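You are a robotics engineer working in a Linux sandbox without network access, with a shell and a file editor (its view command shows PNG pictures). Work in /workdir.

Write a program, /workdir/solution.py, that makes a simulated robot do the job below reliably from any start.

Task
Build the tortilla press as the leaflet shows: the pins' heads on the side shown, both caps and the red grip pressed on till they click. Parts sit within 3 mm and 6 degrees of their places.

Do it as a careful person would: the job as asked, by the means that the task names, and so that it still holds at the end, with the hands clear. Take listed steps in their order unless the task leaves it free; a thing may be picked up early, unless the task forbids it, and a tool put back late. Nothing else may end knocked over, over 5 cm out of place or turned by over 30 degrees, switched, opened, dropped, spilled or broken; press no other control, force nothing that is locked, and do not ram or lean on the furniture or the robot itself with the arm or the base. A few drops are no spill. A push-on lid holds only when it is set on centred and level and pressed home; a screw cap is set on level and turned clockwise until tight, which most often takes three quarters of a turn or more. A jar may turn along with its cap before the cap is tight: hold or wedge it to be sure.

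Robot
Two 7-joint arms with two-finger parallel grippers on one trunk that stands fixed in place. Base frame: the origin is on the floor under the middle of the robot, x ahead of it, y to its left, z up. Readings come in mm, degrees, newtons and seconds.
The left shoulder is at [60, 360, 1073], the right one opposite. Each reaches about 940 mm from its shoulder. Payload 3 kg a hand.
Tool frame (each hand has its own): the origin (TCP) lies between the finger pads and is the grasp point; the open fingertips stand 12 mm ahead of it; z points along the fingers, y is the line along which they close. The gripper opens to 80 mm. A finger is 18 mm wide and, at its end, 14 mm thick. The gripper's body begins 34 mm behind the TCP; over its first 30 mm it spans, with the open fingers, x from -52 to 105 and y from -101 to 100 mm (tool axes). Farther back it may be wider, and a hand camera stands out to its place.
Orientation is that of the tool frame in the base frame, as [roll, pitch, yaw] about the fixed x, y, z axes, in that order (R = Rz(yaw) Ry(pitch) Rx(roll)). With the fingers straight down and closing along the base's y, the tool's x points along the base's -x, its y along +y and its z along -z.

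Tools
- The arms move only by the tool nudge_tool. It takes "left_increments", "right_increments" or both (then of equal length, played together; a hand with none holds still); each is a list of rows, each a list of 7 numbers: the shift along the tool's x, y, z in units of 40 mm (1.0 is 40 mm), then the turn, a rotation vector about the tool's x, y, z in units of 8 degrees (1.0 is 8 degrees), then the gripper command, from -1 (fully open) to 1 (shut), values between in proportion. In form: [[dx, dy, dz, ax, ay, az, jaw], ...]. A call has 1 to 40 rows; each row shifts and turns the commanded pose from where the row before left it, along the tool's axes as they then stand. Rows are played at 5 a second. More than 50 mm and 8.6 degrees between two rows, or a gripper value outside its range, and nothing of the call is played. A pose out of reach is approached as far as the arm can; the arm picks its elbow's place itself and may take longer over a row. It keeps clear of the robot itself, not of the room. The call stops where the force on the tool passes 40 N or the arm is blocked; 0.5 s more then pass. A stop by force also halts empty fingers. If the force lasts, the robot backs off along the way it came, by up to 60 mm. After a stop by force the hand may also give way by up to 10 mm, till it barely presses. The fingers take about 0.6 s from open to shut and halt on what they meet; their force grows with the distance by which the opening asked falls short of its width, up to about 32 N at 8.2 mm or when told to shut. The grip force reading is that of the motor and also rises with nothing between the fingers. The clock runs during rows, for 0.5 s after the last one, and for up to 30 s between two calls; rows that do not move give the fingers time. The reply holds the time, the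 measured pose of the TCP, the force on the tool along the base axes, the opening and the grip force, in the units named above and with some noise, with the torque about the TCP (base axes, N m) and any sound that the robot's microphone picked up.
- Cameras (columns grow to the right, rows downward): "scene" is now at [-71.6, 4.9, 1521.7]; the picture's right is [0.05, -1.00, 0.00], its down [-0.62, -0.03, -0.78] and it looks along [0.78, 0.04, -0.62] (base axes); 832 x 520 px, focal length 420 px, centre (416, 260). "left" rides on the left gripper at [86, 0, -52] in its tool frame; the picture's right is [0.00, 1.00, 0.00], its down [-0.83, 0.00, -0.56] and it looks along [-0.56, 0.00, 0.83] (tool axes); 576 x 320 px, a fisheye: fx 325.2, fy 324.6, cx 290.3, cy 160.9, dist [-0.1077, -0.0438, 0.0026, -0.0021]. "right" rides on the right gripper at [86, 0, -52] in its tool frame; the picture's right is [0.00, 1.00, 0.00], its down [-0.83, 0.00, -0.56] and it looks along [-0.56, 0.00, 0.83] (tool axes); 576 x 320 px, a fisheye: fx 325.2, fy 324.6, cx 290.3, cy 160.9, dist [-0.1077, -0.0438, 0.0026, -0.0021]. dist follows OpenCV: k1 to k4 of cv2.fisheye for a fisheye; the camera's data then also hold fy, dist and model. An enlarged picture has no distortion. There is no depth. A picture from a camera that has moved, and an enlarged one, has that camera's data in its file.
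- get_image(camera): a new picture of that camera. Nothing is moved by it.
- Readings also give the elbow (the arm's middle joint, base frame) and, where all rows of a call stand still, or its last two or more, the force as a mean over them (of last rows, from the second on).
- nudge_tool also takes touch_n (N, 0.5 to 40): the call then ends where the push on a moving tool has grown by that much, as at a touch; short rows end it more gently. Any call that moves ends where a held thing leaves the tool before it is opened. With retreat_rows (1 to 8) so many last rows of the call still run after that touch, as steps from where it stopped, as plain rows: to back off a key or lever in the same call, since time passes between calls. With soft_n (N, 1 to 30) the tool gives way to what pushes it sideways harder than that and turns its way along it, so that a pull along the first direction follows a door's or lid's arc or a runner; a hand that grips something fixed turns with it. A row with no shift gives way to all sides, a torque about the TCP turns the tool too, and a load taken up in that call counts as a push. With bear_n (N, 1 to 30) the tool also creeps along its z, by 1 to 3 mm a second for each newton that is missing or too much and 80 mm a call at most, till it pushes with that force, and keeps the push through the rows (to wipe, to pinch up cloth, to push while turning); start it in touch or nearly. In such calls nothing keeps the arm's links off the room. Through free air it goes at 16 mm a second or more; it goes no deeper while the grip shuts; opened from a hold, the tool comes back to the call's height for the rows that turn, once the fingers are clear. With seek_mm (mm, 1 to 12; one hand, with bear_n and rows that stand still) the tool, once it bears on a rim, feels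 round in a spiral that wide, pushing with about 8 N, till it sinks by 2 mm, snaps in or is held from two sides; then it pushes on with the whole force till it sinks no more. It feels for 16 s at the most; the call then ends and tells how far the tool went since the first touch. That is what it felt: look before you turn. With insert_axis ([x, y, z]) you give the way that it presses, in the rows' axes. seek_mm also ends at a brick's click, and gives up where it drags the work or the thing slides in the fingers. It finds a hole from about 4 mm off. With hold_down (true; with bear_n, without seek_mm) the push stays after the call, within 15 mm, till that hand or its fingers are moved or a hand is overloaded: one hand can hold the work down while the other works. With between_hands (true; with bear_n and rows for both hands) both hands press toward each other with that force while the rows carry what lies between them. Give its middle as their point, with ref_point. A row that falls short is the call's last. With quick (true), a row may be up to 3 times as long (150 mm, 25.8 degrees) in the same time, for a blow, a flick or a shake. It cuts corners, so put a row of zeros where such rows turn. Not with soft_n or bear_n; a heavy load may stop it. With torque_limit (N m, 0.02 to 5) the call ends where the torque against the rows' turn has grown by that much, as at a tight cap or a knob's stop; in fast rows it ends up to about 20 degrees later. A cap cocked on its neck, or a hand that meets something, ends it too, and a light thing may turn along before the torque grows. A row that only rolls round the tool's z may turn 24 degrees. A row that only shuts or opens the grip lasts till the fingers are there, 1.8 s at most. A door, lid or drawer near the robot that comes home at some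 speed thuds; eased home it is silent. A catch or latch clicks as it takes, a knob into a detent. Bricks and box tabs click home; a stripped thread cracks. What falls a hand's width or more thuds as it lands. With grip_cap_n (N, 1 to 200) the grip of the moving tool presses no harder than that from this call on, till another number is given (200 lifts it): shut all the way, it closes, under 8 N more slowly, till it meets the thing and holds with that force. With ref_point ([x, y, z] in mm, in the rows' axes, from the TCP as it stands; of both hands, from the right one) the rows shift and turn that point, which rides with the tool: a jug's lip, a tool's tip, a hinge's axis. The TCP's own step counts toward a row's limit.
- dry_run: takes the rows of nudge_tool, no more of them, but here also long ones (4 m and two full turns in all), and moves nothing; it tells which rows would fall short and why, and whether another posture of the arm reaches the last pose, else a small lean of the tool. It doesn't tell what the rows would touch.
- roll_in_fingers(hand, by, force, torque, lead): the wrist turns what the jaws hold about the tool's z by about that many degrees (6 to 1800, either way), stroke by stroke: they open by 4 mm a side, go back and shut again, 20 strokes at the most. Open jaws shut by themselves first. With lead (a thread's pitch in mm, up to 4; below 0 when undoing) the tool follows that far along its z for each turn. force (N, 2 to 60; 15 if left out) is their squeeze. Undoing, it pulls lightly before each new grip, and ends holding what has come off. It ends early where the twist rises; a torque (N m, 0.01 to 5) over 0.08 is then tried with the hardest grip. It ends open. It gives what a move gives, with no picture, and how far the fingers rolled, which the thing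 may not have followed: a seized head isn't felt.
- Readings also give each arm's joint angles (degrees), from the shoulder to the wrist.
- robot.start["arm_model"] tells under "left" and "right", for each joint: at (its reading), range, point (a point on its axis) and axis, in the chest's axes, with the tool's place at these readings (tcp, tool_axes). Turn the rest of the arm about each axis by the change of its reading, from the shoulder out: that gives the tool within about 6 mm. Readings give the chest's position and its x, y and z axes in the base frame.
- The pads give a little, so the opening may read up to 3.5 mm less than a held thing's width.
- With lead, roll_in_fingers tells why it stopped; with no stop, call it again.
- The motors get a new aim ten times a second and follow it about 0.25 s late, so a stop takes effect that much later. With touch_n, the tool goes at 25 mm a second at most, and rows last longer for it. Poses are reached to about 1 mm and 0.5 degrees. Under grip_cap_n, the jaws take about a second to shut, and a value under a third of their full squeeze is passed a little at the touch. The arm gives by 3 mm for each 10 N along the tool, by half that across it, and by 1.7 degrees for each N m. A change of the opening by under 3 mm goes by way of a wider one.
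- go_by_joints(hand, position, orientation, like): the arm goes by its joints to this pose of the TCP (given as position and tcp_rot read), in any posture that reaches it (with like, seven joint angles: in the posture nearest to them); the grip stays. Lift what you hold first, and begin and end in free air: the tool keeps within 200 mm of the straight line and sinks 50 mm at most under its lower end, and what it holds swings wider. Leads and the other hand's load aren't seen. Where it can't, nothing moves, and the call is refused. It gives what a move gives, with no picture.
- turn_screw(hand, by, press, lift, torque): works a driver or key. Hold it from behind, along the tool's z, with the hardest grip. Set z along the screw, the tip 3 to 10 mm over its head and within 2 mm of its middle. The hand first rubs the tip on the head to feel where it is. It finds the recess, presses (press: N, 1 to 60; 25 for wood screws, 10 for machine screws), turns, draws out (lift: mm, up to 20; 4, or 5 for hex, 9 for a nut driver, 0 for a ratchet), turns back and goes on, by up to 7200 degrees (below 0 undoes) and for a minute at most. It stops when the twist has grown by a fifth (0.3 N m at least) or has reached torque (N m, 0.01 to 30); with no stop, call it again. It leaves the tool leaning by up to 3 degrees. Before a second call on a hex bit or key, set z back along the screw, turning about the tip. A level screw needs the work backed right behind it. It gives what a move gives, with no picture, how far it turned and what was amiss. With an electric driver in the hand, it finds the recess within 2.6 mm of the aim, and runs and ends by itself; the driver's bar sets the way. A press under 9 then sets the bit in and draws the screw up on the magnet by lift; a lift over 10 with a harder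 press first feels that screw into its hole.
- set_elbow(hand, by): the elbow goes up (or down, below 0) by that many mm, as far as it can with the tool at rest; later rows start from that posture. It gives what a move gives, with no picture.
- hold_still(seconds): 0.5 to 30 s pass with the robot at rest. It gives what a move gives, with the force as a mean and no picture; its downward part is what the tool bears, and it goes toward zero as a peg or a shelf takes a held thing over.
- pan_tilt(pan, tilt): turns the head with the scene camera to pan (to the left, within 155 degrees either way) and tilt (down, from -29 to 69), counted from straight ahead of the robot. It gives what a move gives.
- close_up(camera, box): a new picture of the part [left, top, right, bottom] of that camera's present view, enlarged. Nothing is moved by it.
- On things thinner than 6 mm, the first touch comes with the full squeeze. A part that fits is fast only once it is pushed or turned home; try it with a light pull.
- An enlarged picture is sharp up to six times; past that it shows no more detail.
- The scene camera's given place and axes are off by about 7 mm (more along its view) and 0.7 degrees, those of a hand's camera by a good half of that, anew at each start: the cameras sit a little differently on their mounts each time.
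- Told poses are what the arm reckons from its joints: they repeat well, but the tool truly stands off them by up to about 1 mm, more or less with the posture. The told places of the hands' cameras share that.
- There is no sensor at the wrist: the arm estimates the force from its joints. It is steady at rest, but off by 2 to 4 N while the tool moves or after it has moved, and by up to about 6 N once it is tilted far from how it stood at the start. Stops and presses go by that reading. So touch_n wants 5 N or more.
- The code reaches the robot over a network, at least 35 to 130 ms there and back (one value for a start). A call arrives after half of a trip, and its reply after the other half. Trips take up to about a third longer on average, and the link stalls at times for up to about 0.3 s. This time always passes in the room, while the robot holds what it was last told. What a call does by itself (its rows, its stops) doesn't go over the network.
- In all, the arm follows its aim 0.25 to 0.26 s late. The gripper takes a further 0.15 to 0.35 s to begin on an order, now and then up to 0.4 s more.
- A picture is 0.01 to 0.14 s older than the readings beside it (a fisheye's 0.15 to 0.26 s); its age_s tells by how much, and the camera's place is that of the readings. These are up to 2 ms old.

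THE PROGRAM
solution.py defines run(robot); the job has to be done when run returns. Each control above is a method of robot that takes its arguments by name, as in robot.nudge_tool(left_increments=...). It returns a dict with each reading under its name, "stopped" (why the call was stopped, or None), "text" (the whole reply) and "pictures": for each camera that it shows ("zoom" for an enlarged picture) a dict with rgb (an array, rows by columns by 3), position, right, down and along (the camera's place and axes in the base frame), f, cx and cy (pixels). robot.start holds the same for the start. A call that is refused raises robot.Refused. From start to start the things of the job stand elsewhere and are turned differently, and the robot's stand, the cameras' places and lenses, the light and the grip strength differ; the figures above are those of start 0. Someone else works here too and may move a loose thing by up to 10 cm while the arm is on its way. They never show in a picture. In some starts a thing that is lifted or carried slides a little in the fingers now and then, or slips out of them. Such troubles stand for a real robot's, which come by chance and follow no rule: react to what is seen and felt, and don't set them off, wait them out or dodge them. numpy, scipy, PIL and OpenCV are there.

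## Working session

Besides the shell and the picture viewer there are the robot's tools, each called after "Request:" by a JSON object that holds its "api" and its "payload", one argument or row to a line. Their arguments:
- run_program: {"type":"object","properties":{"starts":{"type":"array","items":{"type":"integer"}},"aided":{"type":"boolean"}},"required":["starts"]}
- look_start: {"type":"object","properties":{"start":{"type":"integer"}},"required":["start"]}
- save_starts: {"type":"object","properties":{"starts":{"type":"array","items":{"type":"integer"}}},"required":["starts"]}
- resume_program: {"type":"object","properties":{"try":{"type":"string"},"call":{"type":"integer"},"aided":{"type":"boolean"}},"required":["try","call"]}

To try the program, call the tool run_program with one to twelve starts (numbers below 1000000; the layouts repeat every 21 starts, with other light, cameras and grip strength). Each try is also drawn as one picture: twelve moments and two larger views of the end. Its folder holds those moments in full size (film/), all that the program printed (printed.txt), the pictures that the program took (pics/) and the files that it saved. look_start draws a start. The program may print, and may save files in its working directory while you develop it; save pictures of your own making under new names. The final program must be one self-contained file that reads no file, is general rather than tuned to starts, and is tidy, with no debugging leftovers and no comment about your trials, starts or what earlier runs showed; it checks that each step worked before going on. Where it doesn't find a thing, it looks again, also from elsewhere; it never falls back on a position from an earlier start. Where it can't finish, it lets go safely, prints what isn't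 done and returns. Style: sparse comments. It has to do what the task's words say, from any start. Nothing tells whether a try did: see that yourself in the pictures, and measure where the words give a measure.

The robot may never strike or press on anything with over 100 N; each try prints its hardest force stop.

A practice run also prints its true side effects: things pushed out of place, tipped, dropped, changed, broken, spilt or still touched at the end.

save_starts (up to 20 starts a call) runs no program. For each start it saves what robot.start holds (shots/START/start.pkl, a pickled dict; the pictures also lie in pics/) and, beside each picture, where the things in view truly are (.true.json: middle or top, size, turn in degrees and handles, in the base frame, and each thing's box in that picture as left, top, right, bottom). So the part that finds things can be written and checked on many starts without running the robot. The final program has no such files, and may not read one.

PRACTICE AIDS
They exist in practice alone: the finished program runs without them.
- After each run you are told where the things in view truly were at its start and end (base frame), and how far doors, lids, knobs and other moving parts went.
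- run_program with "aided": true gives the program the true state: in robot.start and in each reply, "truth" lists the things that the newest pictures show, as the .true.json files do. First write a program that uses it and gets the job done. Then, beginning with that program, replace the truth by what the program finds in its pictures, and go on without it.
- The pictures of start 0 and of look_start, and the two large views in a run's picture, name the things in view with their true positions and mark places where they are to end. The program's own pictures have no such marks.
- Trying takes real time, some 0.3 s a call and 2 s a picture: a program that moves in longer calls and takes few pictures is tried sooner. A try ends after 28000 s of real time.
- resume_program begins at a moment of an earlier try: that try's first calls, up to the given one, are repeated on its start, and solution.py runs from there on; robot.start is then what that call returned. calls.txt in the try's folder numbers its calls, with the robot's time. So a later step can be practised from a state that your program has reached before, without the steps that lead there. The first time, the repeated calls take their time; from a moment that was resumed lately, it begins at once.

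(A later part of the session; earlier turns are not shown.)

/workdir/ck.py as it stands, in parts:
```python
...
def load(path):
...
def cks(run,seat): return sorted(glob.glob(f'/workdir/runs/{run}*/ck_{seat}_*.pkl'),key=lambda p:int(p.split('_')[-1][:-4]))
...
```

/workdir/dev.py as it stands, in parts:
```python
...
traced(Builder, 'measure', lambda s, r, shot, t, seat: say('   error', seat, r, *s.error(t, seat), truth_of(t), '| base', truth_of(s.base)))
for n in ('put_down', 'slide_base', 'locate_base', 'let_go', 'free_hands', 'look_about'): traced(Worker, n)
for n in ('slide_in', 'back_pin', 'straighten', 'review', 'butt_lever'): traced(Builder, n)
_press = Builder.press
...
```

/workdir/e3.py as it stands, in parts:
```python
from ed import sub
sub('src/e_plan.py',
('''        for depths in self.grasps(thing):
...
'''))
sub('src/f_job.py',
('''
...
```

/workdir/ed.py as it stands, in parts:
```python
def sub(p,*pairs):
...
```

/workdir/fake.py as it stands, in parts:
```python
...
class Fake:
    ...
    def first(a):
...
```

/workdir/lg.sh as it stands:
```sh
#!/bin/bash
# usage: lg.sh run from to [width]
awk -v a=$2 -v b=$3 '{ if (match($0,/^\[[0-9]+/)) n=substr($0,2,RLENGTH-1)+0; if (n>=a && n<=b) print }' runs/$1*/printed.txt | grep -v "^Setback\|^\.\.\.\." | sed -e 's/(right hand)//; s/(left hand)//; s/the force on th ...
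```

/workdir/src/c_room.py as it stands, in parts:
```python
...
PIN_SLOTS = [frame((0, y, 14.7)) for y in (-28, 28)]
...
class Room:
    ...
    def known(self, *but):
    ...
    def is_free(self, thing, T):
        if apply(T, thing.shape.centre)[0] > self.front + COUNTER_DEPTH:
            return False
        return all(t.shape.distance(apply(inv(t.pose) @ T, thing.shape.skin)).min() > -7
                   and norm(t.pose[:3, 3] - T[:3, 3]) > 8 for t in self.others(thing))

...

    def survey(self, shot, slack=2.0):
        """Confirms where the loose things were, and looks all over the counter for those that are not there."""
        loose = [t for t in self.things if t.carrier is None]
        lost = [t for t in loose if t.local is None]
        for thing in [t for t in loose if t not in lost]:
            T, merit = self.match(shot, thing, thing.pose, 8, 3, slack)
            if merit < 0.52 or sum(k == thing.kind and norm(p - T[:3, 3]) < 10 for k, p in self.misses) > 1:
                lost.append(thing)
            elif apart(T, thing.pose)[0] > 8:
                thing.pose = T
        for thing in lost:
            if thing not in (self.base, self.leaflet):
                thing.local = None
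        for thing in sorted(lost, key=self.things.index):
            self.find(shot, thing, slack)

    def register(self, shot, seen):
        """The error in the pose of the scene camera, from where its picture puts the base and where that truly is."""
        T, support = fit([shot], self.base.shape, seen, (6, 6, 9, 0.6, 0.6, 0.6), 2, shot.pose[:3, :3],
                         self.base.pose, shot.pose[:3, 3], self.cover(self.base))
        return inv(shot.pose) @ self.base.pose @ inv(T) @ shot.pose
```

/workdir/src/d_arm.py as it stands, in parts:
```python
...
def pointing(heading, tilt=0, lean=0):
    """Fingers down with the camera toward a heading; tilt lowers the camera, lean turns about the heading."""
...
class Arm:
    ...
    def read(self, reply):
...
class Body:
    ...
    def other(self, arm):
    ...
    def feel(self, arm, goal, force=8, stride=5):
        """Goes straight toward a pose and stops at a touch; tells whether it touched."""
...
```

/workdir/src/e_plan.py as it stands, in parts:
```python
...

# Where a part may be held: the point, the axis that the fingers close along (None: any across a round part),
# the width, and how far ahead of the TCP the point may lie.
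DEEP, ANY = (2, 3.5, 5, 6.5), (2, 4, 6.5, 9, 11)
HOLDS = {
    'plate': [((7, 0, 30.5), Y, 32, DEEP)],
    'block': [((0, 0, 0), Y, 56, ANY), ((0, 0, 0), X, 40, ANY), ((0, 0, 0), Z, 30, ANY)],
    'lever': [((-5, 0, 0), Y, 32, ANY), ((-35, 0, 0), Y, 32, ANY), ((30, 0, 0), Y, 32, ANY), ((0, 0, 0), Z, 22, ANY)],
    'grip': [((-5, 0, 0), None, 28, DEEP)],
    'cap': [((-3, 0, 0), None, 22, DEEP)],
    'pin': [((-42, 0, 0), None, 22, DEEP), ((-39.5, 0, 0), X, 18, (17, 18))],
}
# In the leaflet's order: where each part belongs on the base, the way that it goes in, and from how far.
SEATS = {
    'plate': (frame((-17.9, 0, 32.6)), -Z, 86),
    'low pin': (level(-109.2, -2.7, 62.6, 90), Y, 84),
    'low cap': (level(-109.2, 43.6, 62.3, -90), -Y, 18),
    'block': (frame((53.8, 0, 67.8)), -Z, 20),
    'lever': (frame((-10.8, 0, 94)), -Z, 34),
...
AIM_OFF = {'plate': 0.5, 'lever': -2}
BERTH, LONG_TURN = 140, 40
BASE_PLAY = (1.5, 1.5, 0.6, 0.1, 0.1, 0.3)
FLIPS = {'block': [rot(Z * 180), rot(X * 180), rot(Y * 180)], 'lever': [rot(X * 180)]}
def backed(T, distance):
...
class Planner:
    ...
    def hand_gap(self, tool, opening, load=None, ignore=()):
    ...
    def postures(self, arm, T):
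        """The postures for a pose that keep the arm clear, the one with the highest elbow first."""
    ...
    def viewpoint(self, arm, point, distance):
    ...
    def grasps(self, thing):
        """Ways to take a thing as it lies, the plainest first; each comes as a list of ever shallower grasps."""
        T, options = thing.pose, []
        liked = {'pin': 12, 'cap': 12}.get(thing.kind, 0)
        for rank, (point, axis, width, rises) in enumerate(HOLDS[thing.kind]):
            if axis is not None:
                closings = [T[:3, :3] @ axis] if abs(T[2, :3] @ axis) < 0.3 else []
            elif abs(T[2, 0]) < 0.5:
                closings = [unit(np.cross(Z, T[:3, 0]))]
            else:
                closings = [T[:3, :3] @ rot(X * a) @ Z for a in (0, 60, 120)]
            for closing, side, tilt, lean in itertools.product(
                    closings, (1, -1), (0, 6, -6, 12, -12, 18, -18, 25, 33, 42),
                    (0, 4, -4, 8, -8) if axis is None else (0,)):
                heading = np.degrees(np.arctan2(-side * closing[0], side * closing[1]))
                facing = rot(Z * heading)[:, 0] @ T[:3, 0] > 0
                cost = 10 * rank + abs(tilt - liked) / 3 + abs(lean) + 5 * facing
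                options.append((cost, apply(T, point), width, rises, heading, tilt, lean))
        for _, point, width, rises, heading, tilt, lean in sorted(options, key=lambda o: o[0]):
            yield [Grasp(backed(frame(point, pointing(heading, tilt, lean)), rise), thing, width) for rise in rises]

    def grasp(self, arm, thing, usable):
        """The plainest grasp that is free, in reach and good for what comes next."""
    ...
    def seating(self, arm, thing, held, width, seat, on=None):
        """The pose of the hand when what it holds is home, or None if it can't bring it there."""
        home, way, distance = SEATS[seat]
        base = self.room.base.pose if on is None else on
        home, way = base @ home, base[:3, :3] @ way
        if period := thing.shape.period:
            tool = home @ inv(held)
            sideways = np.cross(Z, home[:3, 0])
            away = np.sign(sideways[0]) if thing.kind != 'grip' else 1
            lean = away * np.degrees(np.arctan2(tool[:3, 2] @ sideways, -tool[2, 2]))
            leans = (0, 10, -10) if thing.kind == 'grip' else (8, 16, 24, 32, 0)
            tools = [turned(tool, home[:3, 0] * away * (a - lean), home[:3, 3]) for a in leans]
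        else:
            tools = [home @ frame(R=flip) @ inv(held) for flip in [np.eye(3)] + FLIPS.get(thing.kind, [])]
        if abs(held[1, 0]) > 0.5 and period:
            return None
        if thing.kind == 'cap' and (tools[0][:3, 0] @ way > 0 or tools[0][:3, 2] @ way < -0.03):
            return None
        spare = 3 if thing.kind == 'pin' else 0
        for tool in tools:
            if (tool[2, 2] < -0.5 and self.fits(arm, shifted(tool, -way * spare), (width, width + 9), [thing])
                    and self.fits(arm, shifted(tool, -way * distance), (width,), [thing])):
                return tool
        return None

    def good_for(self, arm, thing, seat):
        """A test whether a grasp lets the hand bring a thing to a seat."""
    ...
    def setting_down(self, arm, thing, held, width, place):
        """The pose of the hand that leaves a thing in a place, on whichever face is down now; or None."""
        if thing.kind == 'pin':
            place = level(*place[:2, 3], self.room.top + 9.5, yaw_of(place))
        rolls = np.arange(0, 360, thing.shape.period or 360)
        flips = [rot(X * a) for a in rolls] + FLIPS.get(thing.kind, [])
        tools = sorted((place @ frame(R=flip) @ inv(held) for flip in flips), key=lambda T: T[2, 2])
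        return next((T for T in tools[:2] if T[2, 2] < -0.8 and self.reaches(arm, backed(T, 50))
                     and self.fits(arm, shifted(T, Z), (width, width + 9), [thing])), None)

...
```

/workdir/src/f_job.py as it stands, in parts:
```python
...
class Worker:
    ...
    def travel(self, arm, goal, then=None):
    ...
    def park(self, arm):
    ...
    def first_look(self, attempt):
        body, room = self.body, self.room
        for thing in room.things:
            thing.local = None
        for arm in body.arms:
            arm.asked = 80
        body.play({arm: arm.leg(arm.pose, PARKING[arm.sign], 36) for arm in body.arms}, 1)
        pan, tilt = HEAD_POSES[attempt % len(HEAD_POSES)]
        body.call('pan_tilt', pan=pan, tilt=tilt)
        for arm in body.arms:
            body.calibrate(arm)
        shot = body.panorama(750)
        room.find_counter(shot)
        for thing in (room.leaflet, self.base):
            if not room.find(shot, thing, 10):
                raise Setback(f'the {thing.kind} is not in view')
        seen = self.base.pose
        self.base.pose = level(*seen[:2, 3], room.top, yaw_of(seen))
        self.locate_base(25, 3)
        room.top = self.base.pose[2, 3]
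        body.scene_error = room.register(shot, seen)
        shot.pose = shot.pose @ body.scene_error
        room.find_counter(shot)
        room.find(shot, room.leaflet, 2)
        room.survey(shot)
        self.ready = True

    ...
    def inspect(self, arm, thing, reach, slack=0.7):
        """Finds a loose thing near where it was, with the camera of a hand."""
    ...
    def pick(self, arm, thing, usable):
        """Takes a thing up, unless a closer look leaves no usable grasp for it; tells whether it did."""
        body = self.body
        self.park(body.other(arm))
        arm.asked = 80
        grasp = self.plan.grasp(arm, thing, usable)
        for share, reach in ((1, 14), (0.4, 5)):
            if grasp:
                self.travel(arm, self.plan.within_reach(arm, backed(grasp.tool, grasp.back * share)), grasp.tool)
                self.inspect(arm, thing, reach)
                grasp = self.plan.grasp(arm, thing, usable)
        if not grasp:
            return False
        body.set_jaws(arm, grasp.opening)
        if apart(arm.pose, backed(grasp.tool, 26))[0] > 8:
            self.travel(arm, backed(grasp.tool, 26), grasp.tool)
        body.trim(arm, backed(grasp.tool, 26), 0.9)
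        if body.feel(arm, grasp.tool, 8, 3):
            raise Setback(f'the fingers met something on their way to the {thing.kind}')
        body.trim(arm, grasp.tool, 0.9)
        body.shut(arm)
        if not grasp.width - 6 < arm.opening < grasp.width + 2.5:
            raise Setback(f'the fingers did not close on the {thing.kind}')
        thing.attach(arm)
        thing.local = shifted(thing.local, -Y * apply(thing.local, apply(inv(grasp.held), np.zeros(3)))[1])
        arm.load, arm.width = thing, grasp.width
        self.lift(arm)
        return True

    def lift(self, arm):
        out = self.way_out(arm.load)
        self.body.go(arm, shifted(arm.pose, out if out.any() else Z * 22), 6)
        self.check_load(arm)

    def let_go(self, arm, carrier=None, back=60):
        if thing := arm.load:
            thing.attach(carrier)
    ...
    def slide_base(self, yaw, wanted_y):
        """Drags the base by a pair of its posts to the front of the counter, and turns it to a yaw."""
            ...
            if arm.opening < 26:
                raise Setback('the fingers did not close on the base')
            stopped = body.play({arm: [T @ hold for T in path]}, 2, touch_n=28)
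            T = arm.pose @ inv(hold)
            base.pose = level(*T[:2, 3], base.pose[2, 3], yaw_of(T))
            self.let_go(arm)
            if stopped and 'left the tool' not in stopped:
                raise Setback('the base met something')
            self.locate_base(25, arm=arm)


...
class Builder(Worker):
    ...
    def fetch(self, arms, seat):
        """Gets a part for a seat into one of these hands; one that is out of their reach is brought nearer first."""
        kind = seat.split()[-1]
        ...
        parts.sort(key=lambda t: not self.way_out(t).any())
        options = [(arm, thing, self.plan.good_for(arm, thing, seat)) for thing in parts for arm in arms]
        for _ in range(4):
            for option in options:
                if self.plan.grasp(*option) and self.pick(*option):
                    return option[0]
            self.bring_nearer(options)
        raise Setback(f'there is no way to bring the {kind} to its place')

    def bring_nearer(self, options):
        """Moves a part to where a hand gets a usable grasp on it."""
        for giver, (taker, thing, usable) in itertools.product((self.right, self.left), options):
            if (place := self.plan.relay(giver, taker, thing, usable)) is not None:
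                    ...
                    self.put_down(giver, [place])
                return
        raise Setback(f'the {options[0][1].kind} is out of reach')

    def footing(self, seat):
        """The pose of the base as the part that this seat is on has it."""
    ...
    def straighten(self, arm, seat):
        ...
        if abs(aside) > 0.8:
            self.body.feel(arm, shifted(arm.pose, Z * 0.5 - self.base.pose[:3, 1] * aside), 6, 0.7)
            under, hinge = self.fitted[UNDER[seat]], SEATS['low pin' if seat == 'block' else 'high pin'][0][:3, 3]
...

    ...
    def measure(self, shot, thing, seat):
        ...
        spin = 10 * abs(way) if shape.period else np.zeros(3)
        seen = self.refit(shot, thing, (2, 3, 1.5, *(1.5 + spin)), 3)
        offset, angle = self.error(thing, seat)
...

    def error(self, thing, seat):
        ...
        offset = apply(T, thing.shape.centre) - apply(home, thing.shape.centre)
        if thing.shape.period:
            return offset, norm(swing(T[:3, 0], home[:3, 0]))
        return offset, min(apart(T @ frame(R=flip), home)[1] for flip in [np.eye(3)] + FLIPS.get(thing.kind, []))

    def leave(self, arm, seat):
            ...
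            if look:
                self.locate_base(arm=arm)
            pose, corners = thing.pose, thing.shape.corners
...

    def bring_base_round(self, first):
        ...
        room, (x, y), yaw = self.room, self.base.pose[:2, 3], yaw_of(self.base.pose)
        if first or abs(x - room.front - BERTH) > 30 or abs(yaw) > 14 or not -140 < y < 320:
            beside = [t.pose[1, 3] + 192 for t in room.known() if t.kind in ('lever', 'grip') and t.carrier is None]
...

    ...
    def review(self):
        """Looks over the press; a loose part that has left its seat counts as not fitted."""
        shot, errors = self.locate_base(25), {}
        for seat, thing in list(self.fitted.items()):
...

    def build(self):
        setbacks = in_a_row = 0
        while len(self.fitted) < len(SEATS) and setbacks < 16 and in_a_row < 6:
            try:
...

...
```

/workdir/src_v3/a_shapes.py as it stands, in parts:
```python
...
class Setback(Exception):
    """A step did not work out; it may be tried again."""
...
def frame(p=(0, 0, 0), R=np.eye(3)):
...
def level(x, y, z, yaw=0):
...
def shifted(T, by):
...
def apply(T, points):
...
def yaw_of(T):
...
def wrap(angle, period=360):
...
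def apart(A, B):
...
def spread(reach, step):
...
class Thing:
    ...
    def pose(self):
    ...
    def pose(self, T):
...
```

```bash
cd /workdir; cat t2.py; ./lg.sh 021_start28 12 12 | head -14; ls shots | tr '\n' ' '; ls runs/021_start28/pics | head -20; sed -n 1,206p src/b_vision.py
```

```text
import pickle,json,glob,sys,time
exec(open('src/a_shapes.py').read()+open('src/b_vision.py').read()+open('src/c_room.py').read())
def load(s):
    L=pickle.load(open(f'runs/{"009" if s<10 else "010"}_start{s}/log.pkl','rb'))
    T=json.load(open(glob.glob(f'shots/{s}/pics/*scene*.true.json')[0]))['things']
    tr={}
    for t in T:
        k=t['name'].split()[-1]
        if k not in SHAPES: continue
        x,y,z=t['centre']; a=t['yaw']+{'lever':180,'grip':180,'cap':-90,'rest':180,'leaflet':90}.get(k,0)
        P=level(x,y,915+SHAPES[k].height+(5.2 if k=='pin' else 0),a)
        if k=='rest': P=P@frame((12.7,0,0))
        if k=='leaflet': P=P@frame((-96.5,0,0))
        tr.setdefault(k,[]).append(P)
    return L,tr
def pose_of(c): return frame(c['position'],Rotation.from_matrix(np.c_[c['right'],c['down'],c['along']]).as_matrix())
def pano(L):
    c=L[0]['zoom']; k=832/272
    rgb=cv2.resize(c['rgb'],None,fx=k,fy=k,interpolation=cv2.INTER_CUBIC); f=c['f']*k; ctr=np.array([c['cx'],c['cy']])*k
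    for l in L[1:4]:
        z=l['zoom']; s=f/z['f']; o=ctr-.5-s*(np.array([z['cx'],z['cy']])-.5)
        M=np.array([[s,0,o[0]],[0,s,o[1]]]); size=rgb.shape[1::-1]
        tile=cv2.warpAffine(z['rgb'],M,size,borderMode=cv2.BORDER_REPLICATE).astype(np.float32)
        w=cv2.warpAffine(np.minimum(cv2.distanceTransform(np.pad(np.ones((518,830),np.uint8),1),cv2.DIST_L1,3)/20,1),M,size)[...,None]
        m=w[...,0]==1; gain=np.median((rgb[m]+1.)/(tile[m]+1),0)
        rgb=np.clip(rgb*(1-w)+tile*gain*w,0,255).astype(np.uint8)
    return Shot(rgb,f,ctr-.5,pose_of(c),grey_of(c['rgb']))
def overlay(shot,items,cover=()):
    im=shot.rgb.copy()
    for shape,T in items:
        p,n,w=shot.edges(shape,T,cover,500)
        for q,a in zip(shot.project(apply(T,p)),w): cv2.circle(im,tuple(np.round(q*8).astype(int)),6,(0,255,0) if a==1 else (0,160,255),-1,cv2.LINE_AA,3)
    return im
def sheet(ims,name,cols=3):
    ims=list(ims)
    while len(ims)%cols: ims.append(ims[0]*0)
    cv2.imwrite(name,np.vstack([np.hstack(ims[k:k+cols]) for k in range(0,len(ims),cols)])[...,::-1])
if __name__=='__main__':
  st={}; ims=[]
  for s in range(20):
    L,tr=load(s); sh=pano(L); out=[]; items=[]; t0=time.time(); off=np.zeros(3)
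    for k in SHAPES:
        for P in tr.get(k,[]):
            S=SHAPES[k]; step=4 if S.radius>100 else 2
            (sc,T),*_=search(sh,S,[shifted(P,off)],grid(spread(30 if k=='base' else 14,step),spread(30 if k=='base' else 14,step),[0]),step)
            T,sup=fit([sh],S,T,(10,10,10 if k=='base' else 3,.5,.5,3),step)
            if k=='base': off=T[:3,3]-P[:3,3]
            out.append(f"{k} {sc:.2f} {sup:.2f}"); items.append((S,T))
            for c,cl in S.inner.items():
                rays=unit(apply(inv(T),sh.pose[:3,3])-cl); cov=np.any([q.blocks(cl,rays)&(q.colour!=c) for q in S.solids],0)
                u=sh.project(apply(T,cl[~cov])); st.setdefault((k,c),[]).append(chroma(sh.sample(sh.rgb,u[None])[0])-sh.grey)
    print(s,np.round(off),np.round(sh.grey,2),' '.join(out),round(time.time()-t0,1))
    if s in (4,12): ims.append(overlay(sh,items)[300:1100,500:2100])
  for k,v in st.items():
    a=np.vstack(v); print(k,np.round(np.percentile(a,[5,25,50,75,95],axis=0).T,2).tolist())
  sheet(ims,'pics/a.png',1)
[12 12s] -> [797. 14. 916.4] -0.4 err [ 0.9 -0.9 2.6] yaw 1 tilt 0
[12 12s] top 916.4 front 500.0 right -460.0
[12 12s] leaflet [786.6 359.3 918. ] 2 err [4.8 0.1 2. ] yaw 2 tilt 0
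[12 12s] base [797. 14. 916.4] -0 err [ 0.9 -0.9 2.6] yaw 1 tilt 0
[12 12s] plate [655. 245.2 917.1] 104 err [-2. -1.9 2.1] yaw -0 tilt 0
[12 12s] block [594.6 436.3 930.9] -129 err [-0.4 -0.7 0.9] yaw 0 tilt 0
[12 12s] lever [ 788.4 -124.9 929.1] 6 err [-2.6 -0.9 3.1] yaw -0 tilt 90
[12 12s] grip [ 582.9 -148. 929.5] -1 err [ 0.9 -2. 0.5] yaw -1 tilt 90
[12 12s] rest [ 806.5 -263.8 918.8] 79 err [-4.1 -0.2 4.3] yaw 1 tilt 0
[12 12s] cap [ 560.8 -356. 925.7] -76 err [-0.2 -2. 1.7] yaw 4 tilt 90
[12 12s] cap [ 657.3 -295.7 925.5] -62 err [ 0.3 -1.7 1.5] yaw 2 tilt 90
[12 12s] pin [ 832.4 -268. 934.1] 77 err [-5.7 0.7 4.1] yaw -1 tilt 90
[12 12s] pin [ 824.8 -265.4 933.8] 75 err [-13.3 3.3 3.8] yaw -3 tilt 90
[12 12s] STEP plate cpu 7
0 1 10 11 12 13 14 15 16 17 18 19 2 3 4 5 6 7 8 9 000_left.json
000_left.png
000_right.json
000_right.png
000_scene.json
000_scene.png
003_zoom.json
003_zoom.png
004_zoom.json
004_zoom.png
005_scene.json
005_scene.png
006_zoom.json
006_zoom.png
007_zoom.json
007_zoom.png
008_zoom.json
008_zoom.png
011_zoom.json
011_zoom.png


# ---------------------------------------------------------------- pictures

# Mean and spread of log(red / green) and log(green / blue), against the grey of the room.
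COLOURS = {'brown': (0.37, 0.25, 0.10, 0.13), 'beech': (0.19, 0.32, 0.08, 0.11), 'teal': (-0.60, -0.02, 0.25, 0.12),
           'red': (0.88, 0.12, 0.25, 0.15), 'brass': (0.20, 0.80, 0.12, 0.28), 'steel': (0.01, 0.0, 0.08, 0.10)}


def logs(rgb):
    return np.log(rgb.astype(np.float32) + 8)


def chroma(rgb):
    return -np.diff(logs(rgb), axis=-1)


def grey_of(rgb):
    tones = chroma(rgb[::3, ::3])[(rgb[::3, ::3].min(-1) > 50) & (rgb[::3, ::3].max(-1) < 245)]
    grey = np.median(tones, 0)
    for reach in (0.2, 0.1, 0.06):
        grey = np.median(tones[norm(tones - grey, axis=1) < reach], 0)
    return grey


def likeness(tones, colour):
    model = np.array(COLOURS[colour], np.float32)
    return np.exp(-0.5 * (((tones - model[:2]) / model[2:]) ** 2).sum(-1))


def edge_maps(rgb):
    """Edge strength from 0 to 1 for each of eight directions of the normal."""
    image = cv2.GaussianBlur(np.log(rgb.astype(np.float32) + 25), (0, 0), 0.7)
    gx, gy = (cv2.Sobel(image, cv2.CV_32F, *d, scale=1 / 8) for d in ((1, 0), (0, 1)))
    xx, xy, yy = (gx * gx).sum(-1), (gx * gy).sum(-1), (gy * gy).sum(-1)
    maps = []
    for a in np.arange(8) * np.pi / 8:
        across = np.cos(a) ** 2 * xx + np.sin(2 * a) * xy + np.sin(a) ** 2 * yy
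        strength = np.maximum(across - 4 * (xx + yy - across), 0)
        maps.append((strength / (strength + 0.045 ** 2)).astype(np.float32))
    return maps


class Shot:
    """A picture without distortion, and the pose of its camera."""

    def __init__(self, rgb, f, centre, pose, grey, screen=()):
        self.rgb, self.f, self.centre, self.pose, self.grey = rgb, f, np.array(centre), pose, grey
        self.screen = list(screen)
        self.size = np.array(rgb.shape[1::-1])
        self.smooth = cv2.GaussianBlur(rgb.astype(np.float32) / 100, (0, 0), 0.9)

    def project(self, points):
        q = (points - self.pose[:3, 3]) @ self.pose[:3, :3]
        return self.centre + self.f * q[..., :2] / np.maximum(q[..., 2:], 5)

    def inside(self, pixels, border=4):
        return ((pixels > border) & (pixels < self.size - 1 - border)).all(-1)

    def scale(self, points):
        return self.f / max(np.median((points - self.pose[:3, 3]) @ self.pose[:3, 2]), 20)

    def sample(self, image, pixels):
        return cv2.remap(image, pixels.astype(np.float32), None, cv2.INTER_LINEAR, borderMode=cv2.BORDER_REPLICATE)

    def from_above(self, image, xs, ys, z):
        return self.sample(image, self.project(grid(xs, ys, [z])).reshape(len(xs), len(ys), 2))

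    def hidden(self, points, cover):
        rays, hit = unit(self.pose[:3, 3] - points), np.zeros(len(points), bool)
        for shape, T in cover:
            near = ~hit & (norm(np.cross(apply(T, shape.centre) - points, rays), axis=1) < shape.radius)
            if near.any():
                p, r = apply(inv(T), points[near]), rays[near] @ T[:3, :3]
                hit[near] = np.any([s.blocks(p, r) for s in shape.solids], 0)
        return hit

    def edges(self, shape, T, cover=(), most=900):
        """The edge points of a shape that this picture should show, their normals in it, and their weights."""
        rays = unit(apply(inv(T), self.pose[:3, 3]) - shape.points)
        a, b = (shape.face1 * rays).sum(1), (shape.face2 * rays).sum(1)
        outline = (a > 0) != (b > 0)
        shown = outline | ((shape.sharp | shape.drawn) & (np.minimum(a, b) > 0.12))
        index = np.flatnonzero(shown & self.inside(self.project(apply(T, shape.points))))
        sizes = np.bincount(shape.feature[index])
        # Small features get more than their share of the points: they tell one end from the other.
        share = 1.3 * most / np.sqrt(sizes[shape.feature[index]]) / max(np.sqrt(sizes).sum(), 1)
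        index = index[np.diff(np.cumsum(np.minimum(share, 1)).astype(int), prepend=0) > 0]
        if len(shape.skin):
            index = index[~self.hidden(apply(T, shape.points[index]), [(shape, T), *self.screen, *cover])]
        points = apply(T, shape.points[index])
        along = unit(self.project(points + 0.01 * shape.tangents[index] @ T[:3, :3].T) - self.project(points))
        return shape.points[index], along[:, ::-1] * [1, -1], np.where(outline | shape.drawn, 1, 0.4)[index]

    def steps(self, pixels, normals, reach):
        """Offsets and heights of the five strongest changes along each normal."""
        k = np.arange(-reach - 2, reach + 3)
        line = pixels[:, None] + k[:, None] * normals[:, None]
        sideways = (normals[:, ::-1] * [1, -1])[:, None]
        profile = np.mean([self.sample(self.smooth, line + o * sideways) for o in (-2, -1, 0, 1, 2)], 0)
        change = norm(profile[:, 2:] - profile[:, :-2], axis=-1)
        a, b, c = change[:, :-2], change[:, 1:-1], change[:, 2:]
        heights = np.where((b > a) & (b >= c), b, 0)
        offsets = k[2:-2] + 0.5 * (a - c) / np.minimum(a - 2 * b + c, -1e-6)
        best = np.argsort(-heights, 1)[:, :5]
        return np.take_along_axis(offsets, best, 1), np.take_along_axis(heights, best, 1)


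class Matcher:
    """Scores many poses of a shape against the edges and colours in a part of a picture."""

    def __init__(self, shot, shape, around, reach, step):
        self.shot, self.shape = shot, shape
        pixels = shot.project(cube(around, reach + shape.radius))
        self.origin = np.clip(pixels.min(0), 0, shot.size - 16).astype(int)
        end = np.clip(pixels.max(0), self.origin + 16, shot.size).astype(int)
        crop = shot.rgb[self.origin[1]:end[1], self.origin[0]:end[0]]
        zoom = min(1, 2.2 / (step * shot.scale(around[None])))
        self.size = np.maximum(np.round((end - self.origin) * zoom), 8).astype(int)
        self.zoom = self.size / (end - self.origin)
        small = cv2.resize(crop, tuple(map(int, self.size)), interpolation=cv2.INTER_AREA)
        maps = [(m + cv2.dilate(m, np.ones((3, 3)))) / 2 for m in edge_maps(small)]
        maps += [likeness(chroma(small) - shot.grey, colour) for colour in shape.inner]
        self.maps = np.pad(maps, ((0, 0), (1, 1), (1, 1)), constant_values=0.25)

    def lookup(self, layers, points, shifts):
        R, shot = self.shot.pose[:3, :3], self.shot
        q = ((points - shot.pose[:3, 3]) @ R).astype(np.float32) + (shifts @ R).astype(np.float32)[:, None]
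        scale = shot.f / np.maximum(q[..., 2], 5)
        u, v = (np.clip((q[..., i] * scale + shot.centre[i] - self.origin[i] + 0.5) * self.zoom[i] + 1,
                        0, self.size[i] + 1).astype(int) for i in (0, 1))
        return self.maps[layers, v, u]

    def scores(self, T, shifts, cover=()):
        shot, shape = self.shot, self.shape
        points, normals, weights = shot.edges(shape, T, cover, 160)
        if len(points) < 12:
            return np.zeros(len(shifts))
        layers = np.round(np.arctan2(normals[:, 1], normals[:, 0]) * 8 / np.pi).astype(int) % 8
        score = self.lookup(layers, apply(T, points), shifts) @ weights / weights.sum()
        tints = []
        for layer, (colour, cloud) in enumerate(shape.inner.items(), 8):
            rays = unit(apply(inv(T), shot.pose[:3, 3]) - cloud)
            covered = np.any([s.blocks(cloud, rays) & (s.colour != colour) for s in shape.solids], 0)
            cloud = apply(T, cloud[~covered])
            cloud = cloud[~shot.hidden(cloud, shot.screen + list(cover)) & shot.inside(shot.project(cloud))]
            if len(cloud) > 5:
                tints.append(self.lookup(layer, thinned(cloud, 30), shifts).mean(1))
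        return score * (0.4 + 0.6 * np.minimum(np.mean(tints, 0) / 0.6, 1)) if tints else score


def search(shot, shape, guesses, shifts, step, cover=lambda T: (), keep=3):
    """The best few distinct poses among the guesses, each tried at all shifts."""
    matcher = Matcher(shot, shape, apply(guesses[0], shape.centre), abs(shifts).max(), step)
    found = []
    for T in guesses:
        scores = matcher.scores(T, shifts, cover(T))
        found.append((scores.max(), shifted(T, shifts[scores.argmax()])))
    best = []
    for score, T in sorted(found, key=lambda f: -f[0]):
        if len(best) < keep and all(np.max(np.divide(apart(T, B), (4 * step, 20))) > 1 for _, B in best):
            best.append((score, T))
    return best


def fit(shots, shape, T, sigmas, reach, axes=np.eye(3), prior=None, pivot=None, cover=lambda T: ()):
    """Pulls a pose onto the edges in the pictures; gives it with the share of its edges that are found.

    sigmas tell how far it may shift along and turn about the axes from the prior pose.
    """
    prior = T if prior is None else prior
    pivot = prior[:3, 3] if pivot is None else pivot
    both = np.kron(np.eye(2), axes)
    stiffness = both @ np.diag(np.array(sigmas, float) ** -2) @ both.T
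    scales = [shot.scale(apply(T, shape.corners)) for shot in shots]
    support = 0
    for width in np.geomspace(max(reach, 0.8 / max(scales)), 0.8 / max(scales), 6):
        seen = []
        for shot, scale in zip(shots, scales):
            points, normals, weights = shot.edges(shape, T, cover(T))
            if len(points) >= 12:
                pixels, blur = shot.project(apply(T, points)), max(0.8, width * scale)
                steps = shot.steps(pixels, normals, int(np.clip(2.5 * blur, 3, 60)))
                seen.append((shot, points, normals, weights, pixels, blur, max(1.3, 0.3 * scale), *steps))
        if not seen:
            return T, 0
        for _ in range(3):
            carried = T @ inv(prior)
            hub = apply(carried, pivot)
            H, g, hits, total = stiffness.copy(), -stiffness @ np.r_[hub - pivot, turn_of(carried)], 0, 0
            for shot, points, normals, weights, pixels, blur, tolerance, offsets, heights in seen:
                world, R = apply(T, points), shot.pose[:3, :3]
                now = shot.project(world)
                errors = offsets - ((now - pixels) * normals).sum(1)[:, None]
                merits = np.clip(heights / 0.2, 0, 1) * (heights > 0.03) * np.exp(-0.5 * (errors / blur) ** 2)
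                error, merit = errors[np.arange(len(now)), merits.argmax(1)], merits.max(1)
                slope = np.c_[normals * shot.f, -((now - shot.centre) * normals).sum(1)] @ R.T
                slope /= ((world - shot.pose[:3, 3]) @ R[:, 2])[:, None]
                J = np.c_[slope, np.radians(np.cross(world - hub, slope))]
                w = 0.3 * merit * weights / blur ** 2
                H, g = H + J.T @ (J * w[:, None]), g + J.T @ (w * error)
                hits += weights @ (np.clip(heights / 0.1, 0, 1) * (heights > 0.03) * (abs(errors) < tolerance)).max(1)
                total += weights.sum()
            move = np.linalg.solve(H, g)
            T, support = shifted(turned(T, move[3:], hub), move[:3]), hits / total
    return T, support
```

```bash
cd /workdir; cat vf.py; python3 vf.py 021_start28 123 104; ./lg.sh 021_start28 119 123
```

```text
import sys,pickle,glob
exec(''.join(open(f).read() for f in sorted(glob.glob('/workdir/src/[a-h]_*.py'))))
np.set_printoptions(precision=2, suppress=True, linewidth=200)
def shp(n,lo=None): return HAND if n=='hand' else KNUCKLE if n=='knuckle' else finger_shape(2*(-lo[1]-27)) if n=='fingers' else SHAPES[n]
def load_shot(run,d):
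    p=[picfile(run,d['n'])]
    s=Shot(cv2.imread(p[0])[...,::-1].copy(),d['f'],d['centre'],d['pose'],d['grey'],[(shp(a,lo),b) for a,lo,b in d['screen']]); s.n=d['n']; return s
def picfile(run,n):
    calls=[int(l.split()[0]) for l in open(run+'/calls.txt') if 'close_up' in l]; files=sorted(glob.glob(run+'/pics/*_zoom.png'),key=lambda f:int(f.split('/')[-1].split('_')[0]))
    return dict(zip(calls[::-1],files[::-1]))[n]
def draw(im,shot,shape,T,cover,col=None):
    p,n,w=shot.edges(shape,T,cover,500)
    if len(p):
        for q,a in zip(shot.project(apply(T,p)),w): cv2.circle(im,tuple(np.round(q*8).astype(int)),7,col or ((0,255,0) if a==1 else (0,160,255)),-1,cv2.LINE_AA,3)
def sheet(ims,name='pics/a.png',cols=3,h=520):
    ims=[cv2.resize(i,(int(i.shape[1]*h/i.shape[0]),h),interpolation=cv2.INTER_AREA) for i in ims]
    rows=[np.hstack(ims[k:k+cols]) for k in range(0,len(ims),cols)]; W=max(r.shape[1] for r in rows)
    cv2.imwrite(name,np.vstack([np.pad(r,((0,0),(0,W-r.shape[1]),(0,0))) for r in rows])[...,::-1])
def fits(run): return pickle.load(open(f'{run}/fits.pkl','rb'))
if __name__=='__main__':
    run=glob.glob(f'runs/{sys.argv[1]}*')[0]; F=fits(run); ims=[]
    for n in map(int,sys.argv[2:]):
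        best={}
        for f in F:
            for d in f['shots']:
                if d['n']==n and (f['kind'] not in best or f['support']>best[f['kind']][0]['support']): best[f['kind']]=f,d
        im=None
        for k,(f,d) in best.items():
            s=load_shot(run,d); im=s.rgb.copy() if im is None else im
            if k!='fingers': draw(im,s,SHAPES[k],f['U'],[(shp(a),b) for a,b in f['cover']])
        if im is None: im=cv2.imread(picfile(run,n))[...,::-1].copy()
        cv2.putText(im,str(n),(5,25),0,.8,(255,255,0),2); ims.append(im)
    sheet(ims,cols=3 if len(ims)!=4 else 2,h=520 if len(ims)>2 else 700)
[119 246s] nudge 17 t6 r [ 569.8 -207.8 931.2] F[0.3 0.4 1.9] w20.7 
[119 246s] let_go right
[121 250s] pick right pin
[122 257s] inspect right pin 14
[123 257s] match pin 0.19 [18.1 20.6 0. ] [-0.5 1.2 9.3]
[123 257s] SETBACK the pin is not where it was
[123 257s] free_hands
[123 257s] let_go right
```

View /workdir/pics/a.png

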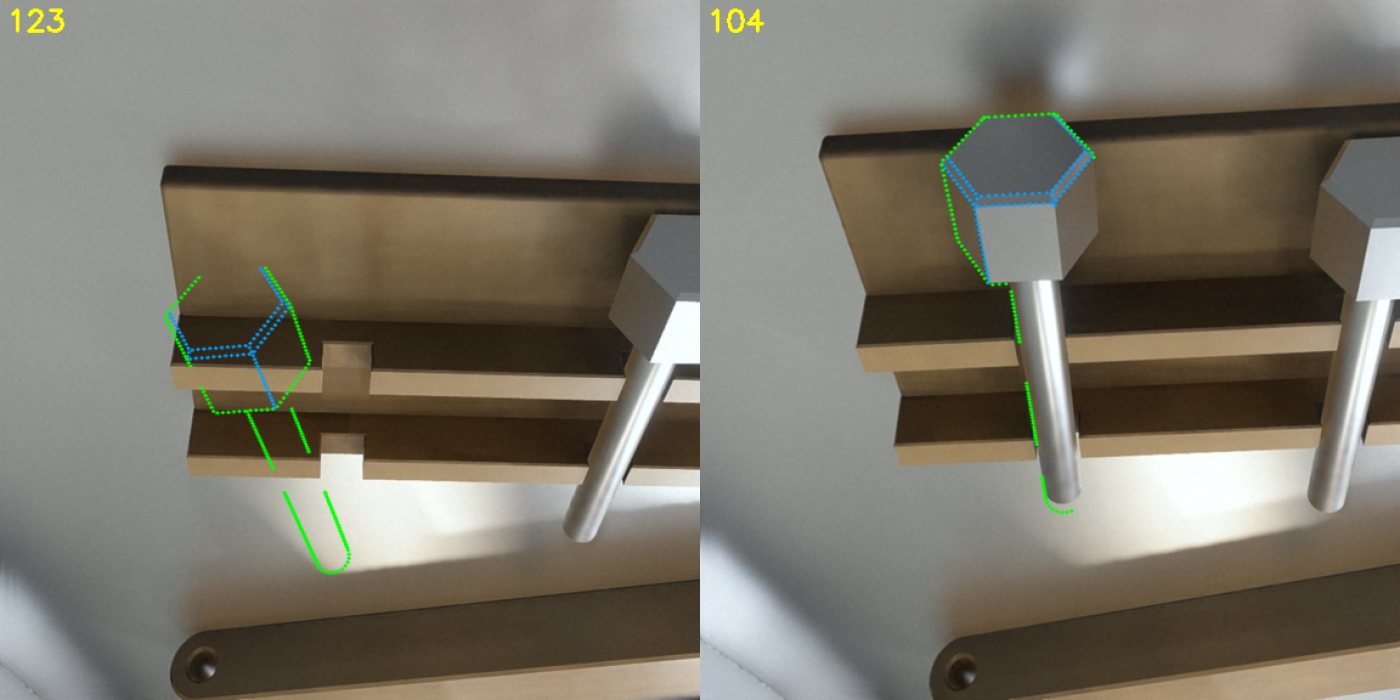

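```bash
cd /workdir; cp -r src src_v4; cat > /tmp/e.py <<'EOF'
from ed import sub
sub('src/c_room.py',
("norm(t.pose[:3, 3] - T[:3, 3]) > 8 for", "norm(t.pose[:3, 3] - T[:3, 3]) > 16 for"),
("def survey(self, shot, slack=2.0):", "def survey(self, shot, slack=0.25):"),
("""    def register(self, shot, seen):""",
'''    def align_rest(self, pin):
        """A pin that has been seen from near by in a slot of the rest tells more exactly where the rest is."""
        for slot in PIN_SLOTS:
            T = level(*pin.pose[:2, 3], self.top + slot[2, 3], yaw_of(pin.pose)) @ inv(slot)
            if self.rest.local is not None and max(apart(T, self.rest.pose)) < 9:
                self.rest.pose = T

    def register(self, shot, seen):'''))
sub('src/e_plan.py',
('''# Where a part may be held: the point, the axis that the fingers close along (None: any across a round part),
# the width, and how far ahead of the TCP the point may lie.
DEEP, ANY = (2, 3.5, 5, 6.5), (2, 4, 6.5, 9, 11)
HOLDS = {
    'plate': [((7, 0, 30.5), Y, 32, DEEP)],
    'block': [((0, 0, 0), Y, 56, ANY), ((0, 0, 0), X, 40, ANY), ((0, 0, 0), Z, 30, ANY)],
    'lever': [((-5, 0, 0), Y, 32, ANY), ((-35, 0, 0), Y, 32, ANY), ((30, 0, 0), Y, 32, ANY), ((0, 0, 0), Z, 22, ANY)],
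    'grip': [((-5, 0, 0), None, 28, DEEP)],
    'cap': [((-3, 0, 0), None, 22, DEEP)],
    'pin': [((-42, 0, 0), None, 22, DEEP), ((-39.5, 0, 0), X, 18, (17, 18))],
}''',
'''# Where a part may be held: the point, the axis that the fingers close along (None: any across a round part),
# the width, and how far ahead of the TCP the point may lie.
DEEP, ANY, TIPS = (2, 3.5, 5, 6.5), (2, 4, 6.5, 9, 11), (6, 7, 8)
SHAFT = 8
HOLDS = {
    'plate': [((7, 0, 30.5), Y, 32, DEEP)],
    'block': [((0, 0, 0), Y, 56, ANY), ((0, 0, 0), X, 40, ANY), ((0, 0, 0), Z, 30, ANY)],
    'lever': [((-5, 0, 0), Y, 32, ANY), ((-35, 0, 0), Y, 32, ANY), ((30, 0, 0), Y, 32, ANY), ((0, 0, 0), Z, 22, ANY)],
    'grip': [((-5, 0, 0), None, 28, DEEP)],
    'cap': [((-3, 0, 0), None, 22, DEEP)],
    'pin': [((-42, 0, 0), None, 22, DEEP), ((4, 0, 0), None, SHAFT, TIPS), ((37, 0, 0), None, SHAFT, TIPS)],
}'''),
('''            for closing, side, tilt, lean in itertools.product(
                    closings, (1, -1), (0, 6, -6, 12, -12, 18, -18, 25, 33, 42),
                    (0, 4, -4, 8, -8) if axis is None else (0,)):
''','''            leans = spread(24 if width == SHAFT else 8 if axis is None else 0, 4)
            for closing, side, tilt, lean in itertools.product(closings, (1, -1), TILTS, leans):
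'''),
("BERTH, LONG_TURN = 140, 40\n", "TILTS = (0, 6, -6, 12, -12, 18, -18, 25, 33, 42)\nBERTH, LONG_TURN = 140, 40\n"),
('''        home, way, distance = SEATS[seat]
        base = self.room.base.pose if on is None else on
''','''        if width == SHAFT:
            return None
        home, way, distance = SEATS[seat]
        base = self.room.base.pose if on is None else on
'''),
("        if period := thing.shape.period:\n", "        if thing.shape.period:\n"),
('''        if abs(held[1, 0]) > 0.5 and period:
            return None
''',''),
("rolls = np.arange(0, 360, thing.shape.period or 360)", "rolls = np.arange(0, 360, 10 if width == SHAFT else thing.shape.period or 360)"),
)
sub('src/f_job.py',
('''        thing.pose = T
        return shot

    def locate_base(self, reach=12, slack=0.7, arm=None):
        arm = arm or (self.left if self.base.pose[1, 3] > 0 else self.right)
        self.park(self.body.other(arm))
        goal = self.plan.viewpoint(arm, self.base.pose[:3, 3] + [-18, 0, 45], 260)
        if goal is None:
            raise Setback('the base is out of reach')
        arm.asked = 80
        self.travel(arm, goal)
        return self.inspect(arm, self.base, reach, slack)
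''',
'''        thing.pose = T
        if thing.kind == 'pin':
            self.room.align_rest(thing)
        return shot

    def locate(self, thing, reach=25, slack=0.7, arm=None):
        """Takes a hand's camera to a loose thing to find it more exactly."""
        arm = arm or (self.left if thing.pose[1, 3] > 0 else self.right)
        self.park(self.body.other(arm))
        goal = self.plan.viewpoint(arm, apply(thing.pose, thing.shape.centre) - (18, 0, 10), 260)
        if goal is None:
            raise Setback(f'the {thing.kind} is out of reach')
        arm.asked = 80
        self.travel(arm, goal)
        return self.inspect(arm, thing, reach, slack)
'''),
("self.locate_base(25, 3)", "self.locate(self.base, slack=3)"),
("self.locate_base(25, arm=arm)", "self.locate(base, arm=arm)"),
("self.locate_base(arm=arm)", "self.locate(self.base, arm=arm)"),
("self.locate_base(25), {}", "self.locate(self.base), {}"),
('''        """Gets a part for a seat into one of these hands; one that is out of their reach is brought nearer first."""''',
 '''        """Gets a part for a seat into one of these hands."""'''),
('''        options = [(arm, thing, self.plan.good_for(arm, thing, seat)) for thing in parts for arm in arms]
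        for _ in range(4):
            for option in options:
                if self.plan.grasp(*option) and self.pick(*option):
                    return option[0]
            self.bring_nearer(options)
        raise Setback(f'there is no way to bring the {kind} to its place')

    def bring_nearer(self, options):
        """Moves a part to where a hand gets a usable grasp on it."""
''','''        remedies = [self.locate, self.make_room]
        for _ in range(6):
            options = [(arm, thing, self.plan.good_for(arm, thing, seat)) for thing in parts for arm in arms]
            for option in options:
                if self.plan.grasp(*option) and self.pick(*option):
                    return option[0]
            if not self.bring_nearer(options):
                if not remedies:
                    break
                remedies.pop(0)(parts[0])
        raise Setback(f'there is no way to bring the {kind} to its place')

    def bring_nearer(self, options):
        """Moves a part to where a hand gets a usable grasp on it; tells whether there was a way to try."""
'''),
('''                return
        raise Setback(f'the {options[0][1].kind} is out of reach')
''','''                return True
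        return False

    def make_room(self, thing):
        """Slides the base away from a part that lies too near it for a hand."""
        (_, y, z), yaw = thing.pose[:3, 3], yaw_of(self.base.pose)
        if abs(y - self.base.pose[1, 3]) < 185 and z < self.room.top + 32:
            self.slide_base(yaw - wrap(yaw, 180), y + (200 if y < self.base.pose[1, 3] else -235))
'''),
("self.body.feel(arm, shifted(arm.pose, Z * 0.5 - self.base.pose[:3, 1] * aside), 6, 0.7)",
 "play = np.sign(aside) * (0.9 if seat == 'block' else 0.3)\n            self.body.feel(arm, shifted(arm.pose, Z * 0.5 - self.base.pose[:3, 1] * (aside + play)), 7, 0.7)"),
("(2, 3, 1.5, *(1.5 + spin))", "(2, 3, 0.5, *(1.5 + spin))"),
("or not -140 < y < 320:", "or not -140 < y < 215:"),
("setbacks < 16 and in_a_row < 6", "setbacks < 30 and in_a_row < 7"),
)
sub('dev.py', ("'locate_base', ", "'locate', "), ("for n in ('slide_in',", "for n in ('make_room', 'slide_in',"))
EOF
python3 /tmp/e.py; python3 build.py dev.py; time python3 fake.py -v 12 11 3 1 17 | grep -o "[lr]:pin[^|]*|[^|]*|\|^[0-9]* [oF].*"
```

```text
12 FAIL there is no way to bring the pin to its place at fit_loose ['lever'] rows 1106 calls 104 cpu 17 front 500.0 gap/spare/j4 [18. 30. 40.] swings 4
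r:pin22@347,-156,21 h-100 t12 l-4 | ->h-90 t12 l-8 |
11 ok ['grip'] rows 2129 calls 193 cpu 18 front 506.0 gap/spare/j4 [12. 14. 48.] swings 3
r:pin22@346,-190,21 h116 t12 l4 | ->h90 t12 l24 |
r:pin8@361,-96,20 h-64 t6 l-20 | ->h135 t6 l-0 |
r:pin22@40,-220,14 h135 t12 l0 | ->h-90 t16 l-8 |
3 ok ['grip'] rows 1863 calls 166 cpu 11 front 504.0 gap/spare/j4 [30.  6. 36.] swings 4
r:pin22@346,-290,20 h114 t12 l0 | ->h90 t12 l24 |
r:pin8@377,-227,22 h-66 t-6 l-12 | ->h90 t-6 l-2 |
r:pin22@70,-208,14 h90 t-0 l0 | ->h-90 t4 l-8 |
1 ok ['grip'] rows 1870 calls 178 cpu 9 front 498.0 gap/spare/j4 [64.  7. 47.] swings 0
r:pin22@324,-424,20 h-87 t12 l-0 | ->h-90 t12 l-8 |
r:pin8@377,-376,22 h-87 t6 l-8 | ->h-0 t6 l2 |
r:pin22@113,-250,14 h-0 t12 l0 | ->h-90 t16 l-8 |
17 ok ['grip'] rows 1811 calls 171 cpu 10 front 496.0 gap/spare/j4 [ 8. 18. 49.] swings 9
r:pin22@310,-244,20 h-86 t12 l0 | ->h-90 t12 l-8 |
r:pin8@362,-195,21 h-86 t12 l-8 | ->h135 t12 l2 |
r:pin22@40,-220,14 h135 t12 l0 | ->h-90 t16 l-8 |
real	1m5.777s
user	1m5.851s
sys	0m0.097s
```

```bash
cd /workdir; cat > /tmp/a.py <<'EOF'
exec(open('/workdir/ck.py').read())
for s,p in ((33,(910,-123,80)),(32,(885,-128,116))):
    J=load(cks(f'021_start{s}','high_pin')[0]); P=J.plan; arm=J.right; J.room.top=915.5
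    pin=[t for t in J.room.known(*J.fitted.values()) if t.kind=='pin'][0]
    pin.pose=level(p[0],p[1],930,p[2]); J.room.align_rest(pin)
    for arm in J.body.arms:
      for x in (-42,4,37):
        for lean in (8,12,16,20,24,28,32,36,40,45):
          best=None
          for side in (0,180):
           for tilt in (-12,-6,0,6,12):
            for sg in (1,-1):
              R=pointing(p[2]+side,tilt,lean*sg)
              if R[0,2]<0: continue
              for rise in (8,9.5,):
                T=backed(frame(apply(pin.pose,(x,0,0)),R),rise)
                q=next(P.postures(arm,T),None)
                if q is None: continue
                w=22 if x<-30 else 8
                r=(min(P.hand_gap(T,w+8),1.5)+q[3]/100,P.hand_gap(T,w+11),P.hand_gap(T,w+8),q[3],side,tilt,rise)
                if best is None or r>best: best=r
          if best: print(s,arm.side,x,lean,np.array(best[1:]))
EOF
python3 /tmp/a.py
```

```text
33 right -42 16 [ -2.4  -2.   42.4 180.   12.    9.5]
33 right -42 20 [ -2.8  -2.6  40.2 180.    0.    9.5]
33 right -42 24 [ -2.9  -2.9  58.3 180.   12.    9.5]
33 right -42 28 [ -2.9  -2.9  62.2 180.    6.    9.5]
33 right -42 32 [ -4.1  -4.1  63.5 180.    0.    9.5]
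33 right -42 36 [-11.7 -11.7  67.6 180.    0.    9.5]
33 right -42 40 [-19.1 -19.1  70.3 180.    0.    9.5]
33 right -42 45 [-28.2 -28.2  72.5 180.    0.    9.5]
33 right 4 24 [ -2.7  -2.1  39.9 180.    6.    9.5]
33 right 4 28 [ -2.6  -2.7  41.  180.    0.    8. ]
33 right 4 32 [ -4.1  -4.1  50.1 180.    0.    9.5]
33 right 4 36 [-11.7 -11.7  56.  180.    0.    9.5]
33 right 4 40 [-19.1 -19.1  60.2 180.    0.    9.5]
33 right 4 45 [-28.2 -28.2  63.5 180.    0.    9.5]
33 right 37 28 [ -2.3  -2.3  41.1 180.   12.    9.5]
33 right 37 32 [ -6.3  -6.3  42.6 180.    6.    9.5]
33 right 37 36 [-11.7 -11.7  41.8 180.    0.    9.5]
33 right 37 40 [-19.1 -19.1  48.2 180.    0.    9.5]
33 right 37 45 [-28.2 -28.2  52.9 180.    0.    9.5]
32 right -42 16 [-2.4 -2.  38.8  0.  12.   9.5]
32 right -42 20 [-2.8 -2.6 44.4  0.   0.   9.5]
32 right -42 24 [ -2.8  -2.8  53.6 180.    0.    8. ]
32 right -42 28 [-2.9 -2.8 62.9  0.   6.   9.5]
32 right -42 32 [ -4.1  -4.1  65.7 180.    0.    9.5]
32 right -42 36 [-11.7 -11.7  69.1   0.    0.    9.5]
32 right -42 40 [-19.1 -19.1  71.7 180.    0.    9.5]
32 right -42 45 [-28.2 -28.2  73.3   0.    0.    9.5]
32 right 4 16 [ 0.7  1.1 41.2  0.   0.   9.5]
32 right 4 20 [-0.7 -0.2 52.7  0.   0.   9.5]
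32 right 4 24 [-2.1 -1.5 60.2  0.   0.   9.5]
32 right 4 28 [ -2.6  -2.7  65.5 180.    0.    8. ]
32 right 4 32 [ -4.1  -4.1  70.4 180.    0.    9.5]
32 right 4 36 [-11.7 -11.7  73.6   0.    0.    9.5]
32 right 4 40 [-19.1 -19.1  76.  180.    0.    9.5]
32 right 4 45 [-28.2 -28.2  77.2 180.    0.    9.5]
32 right 37 16 [ 3.6  3.3 50.   0.  12.   9.5]
32 right 37 20 [ 2.6  3.1 58.3  0.  12.   9.5]
32 right 37 24 [ 1.3  1.9 64.5  0.  12.   9.5]
32 right 37 28 [ 0.5  1.  69.5  0.   6.   9.5]
32 right 37 32 [ -4.1  -4.1  72.8 180.    0.    9.5]
32 right 37 36 [-11.7 -11.7  75.9   0.    0.    9.5]
32 right 37 40 [-19.1 -19.1  78.4 180.    0.    9.5]
32 right 37 45 [-28.2 -28.2  79.5 180.    0.    9.5]
```

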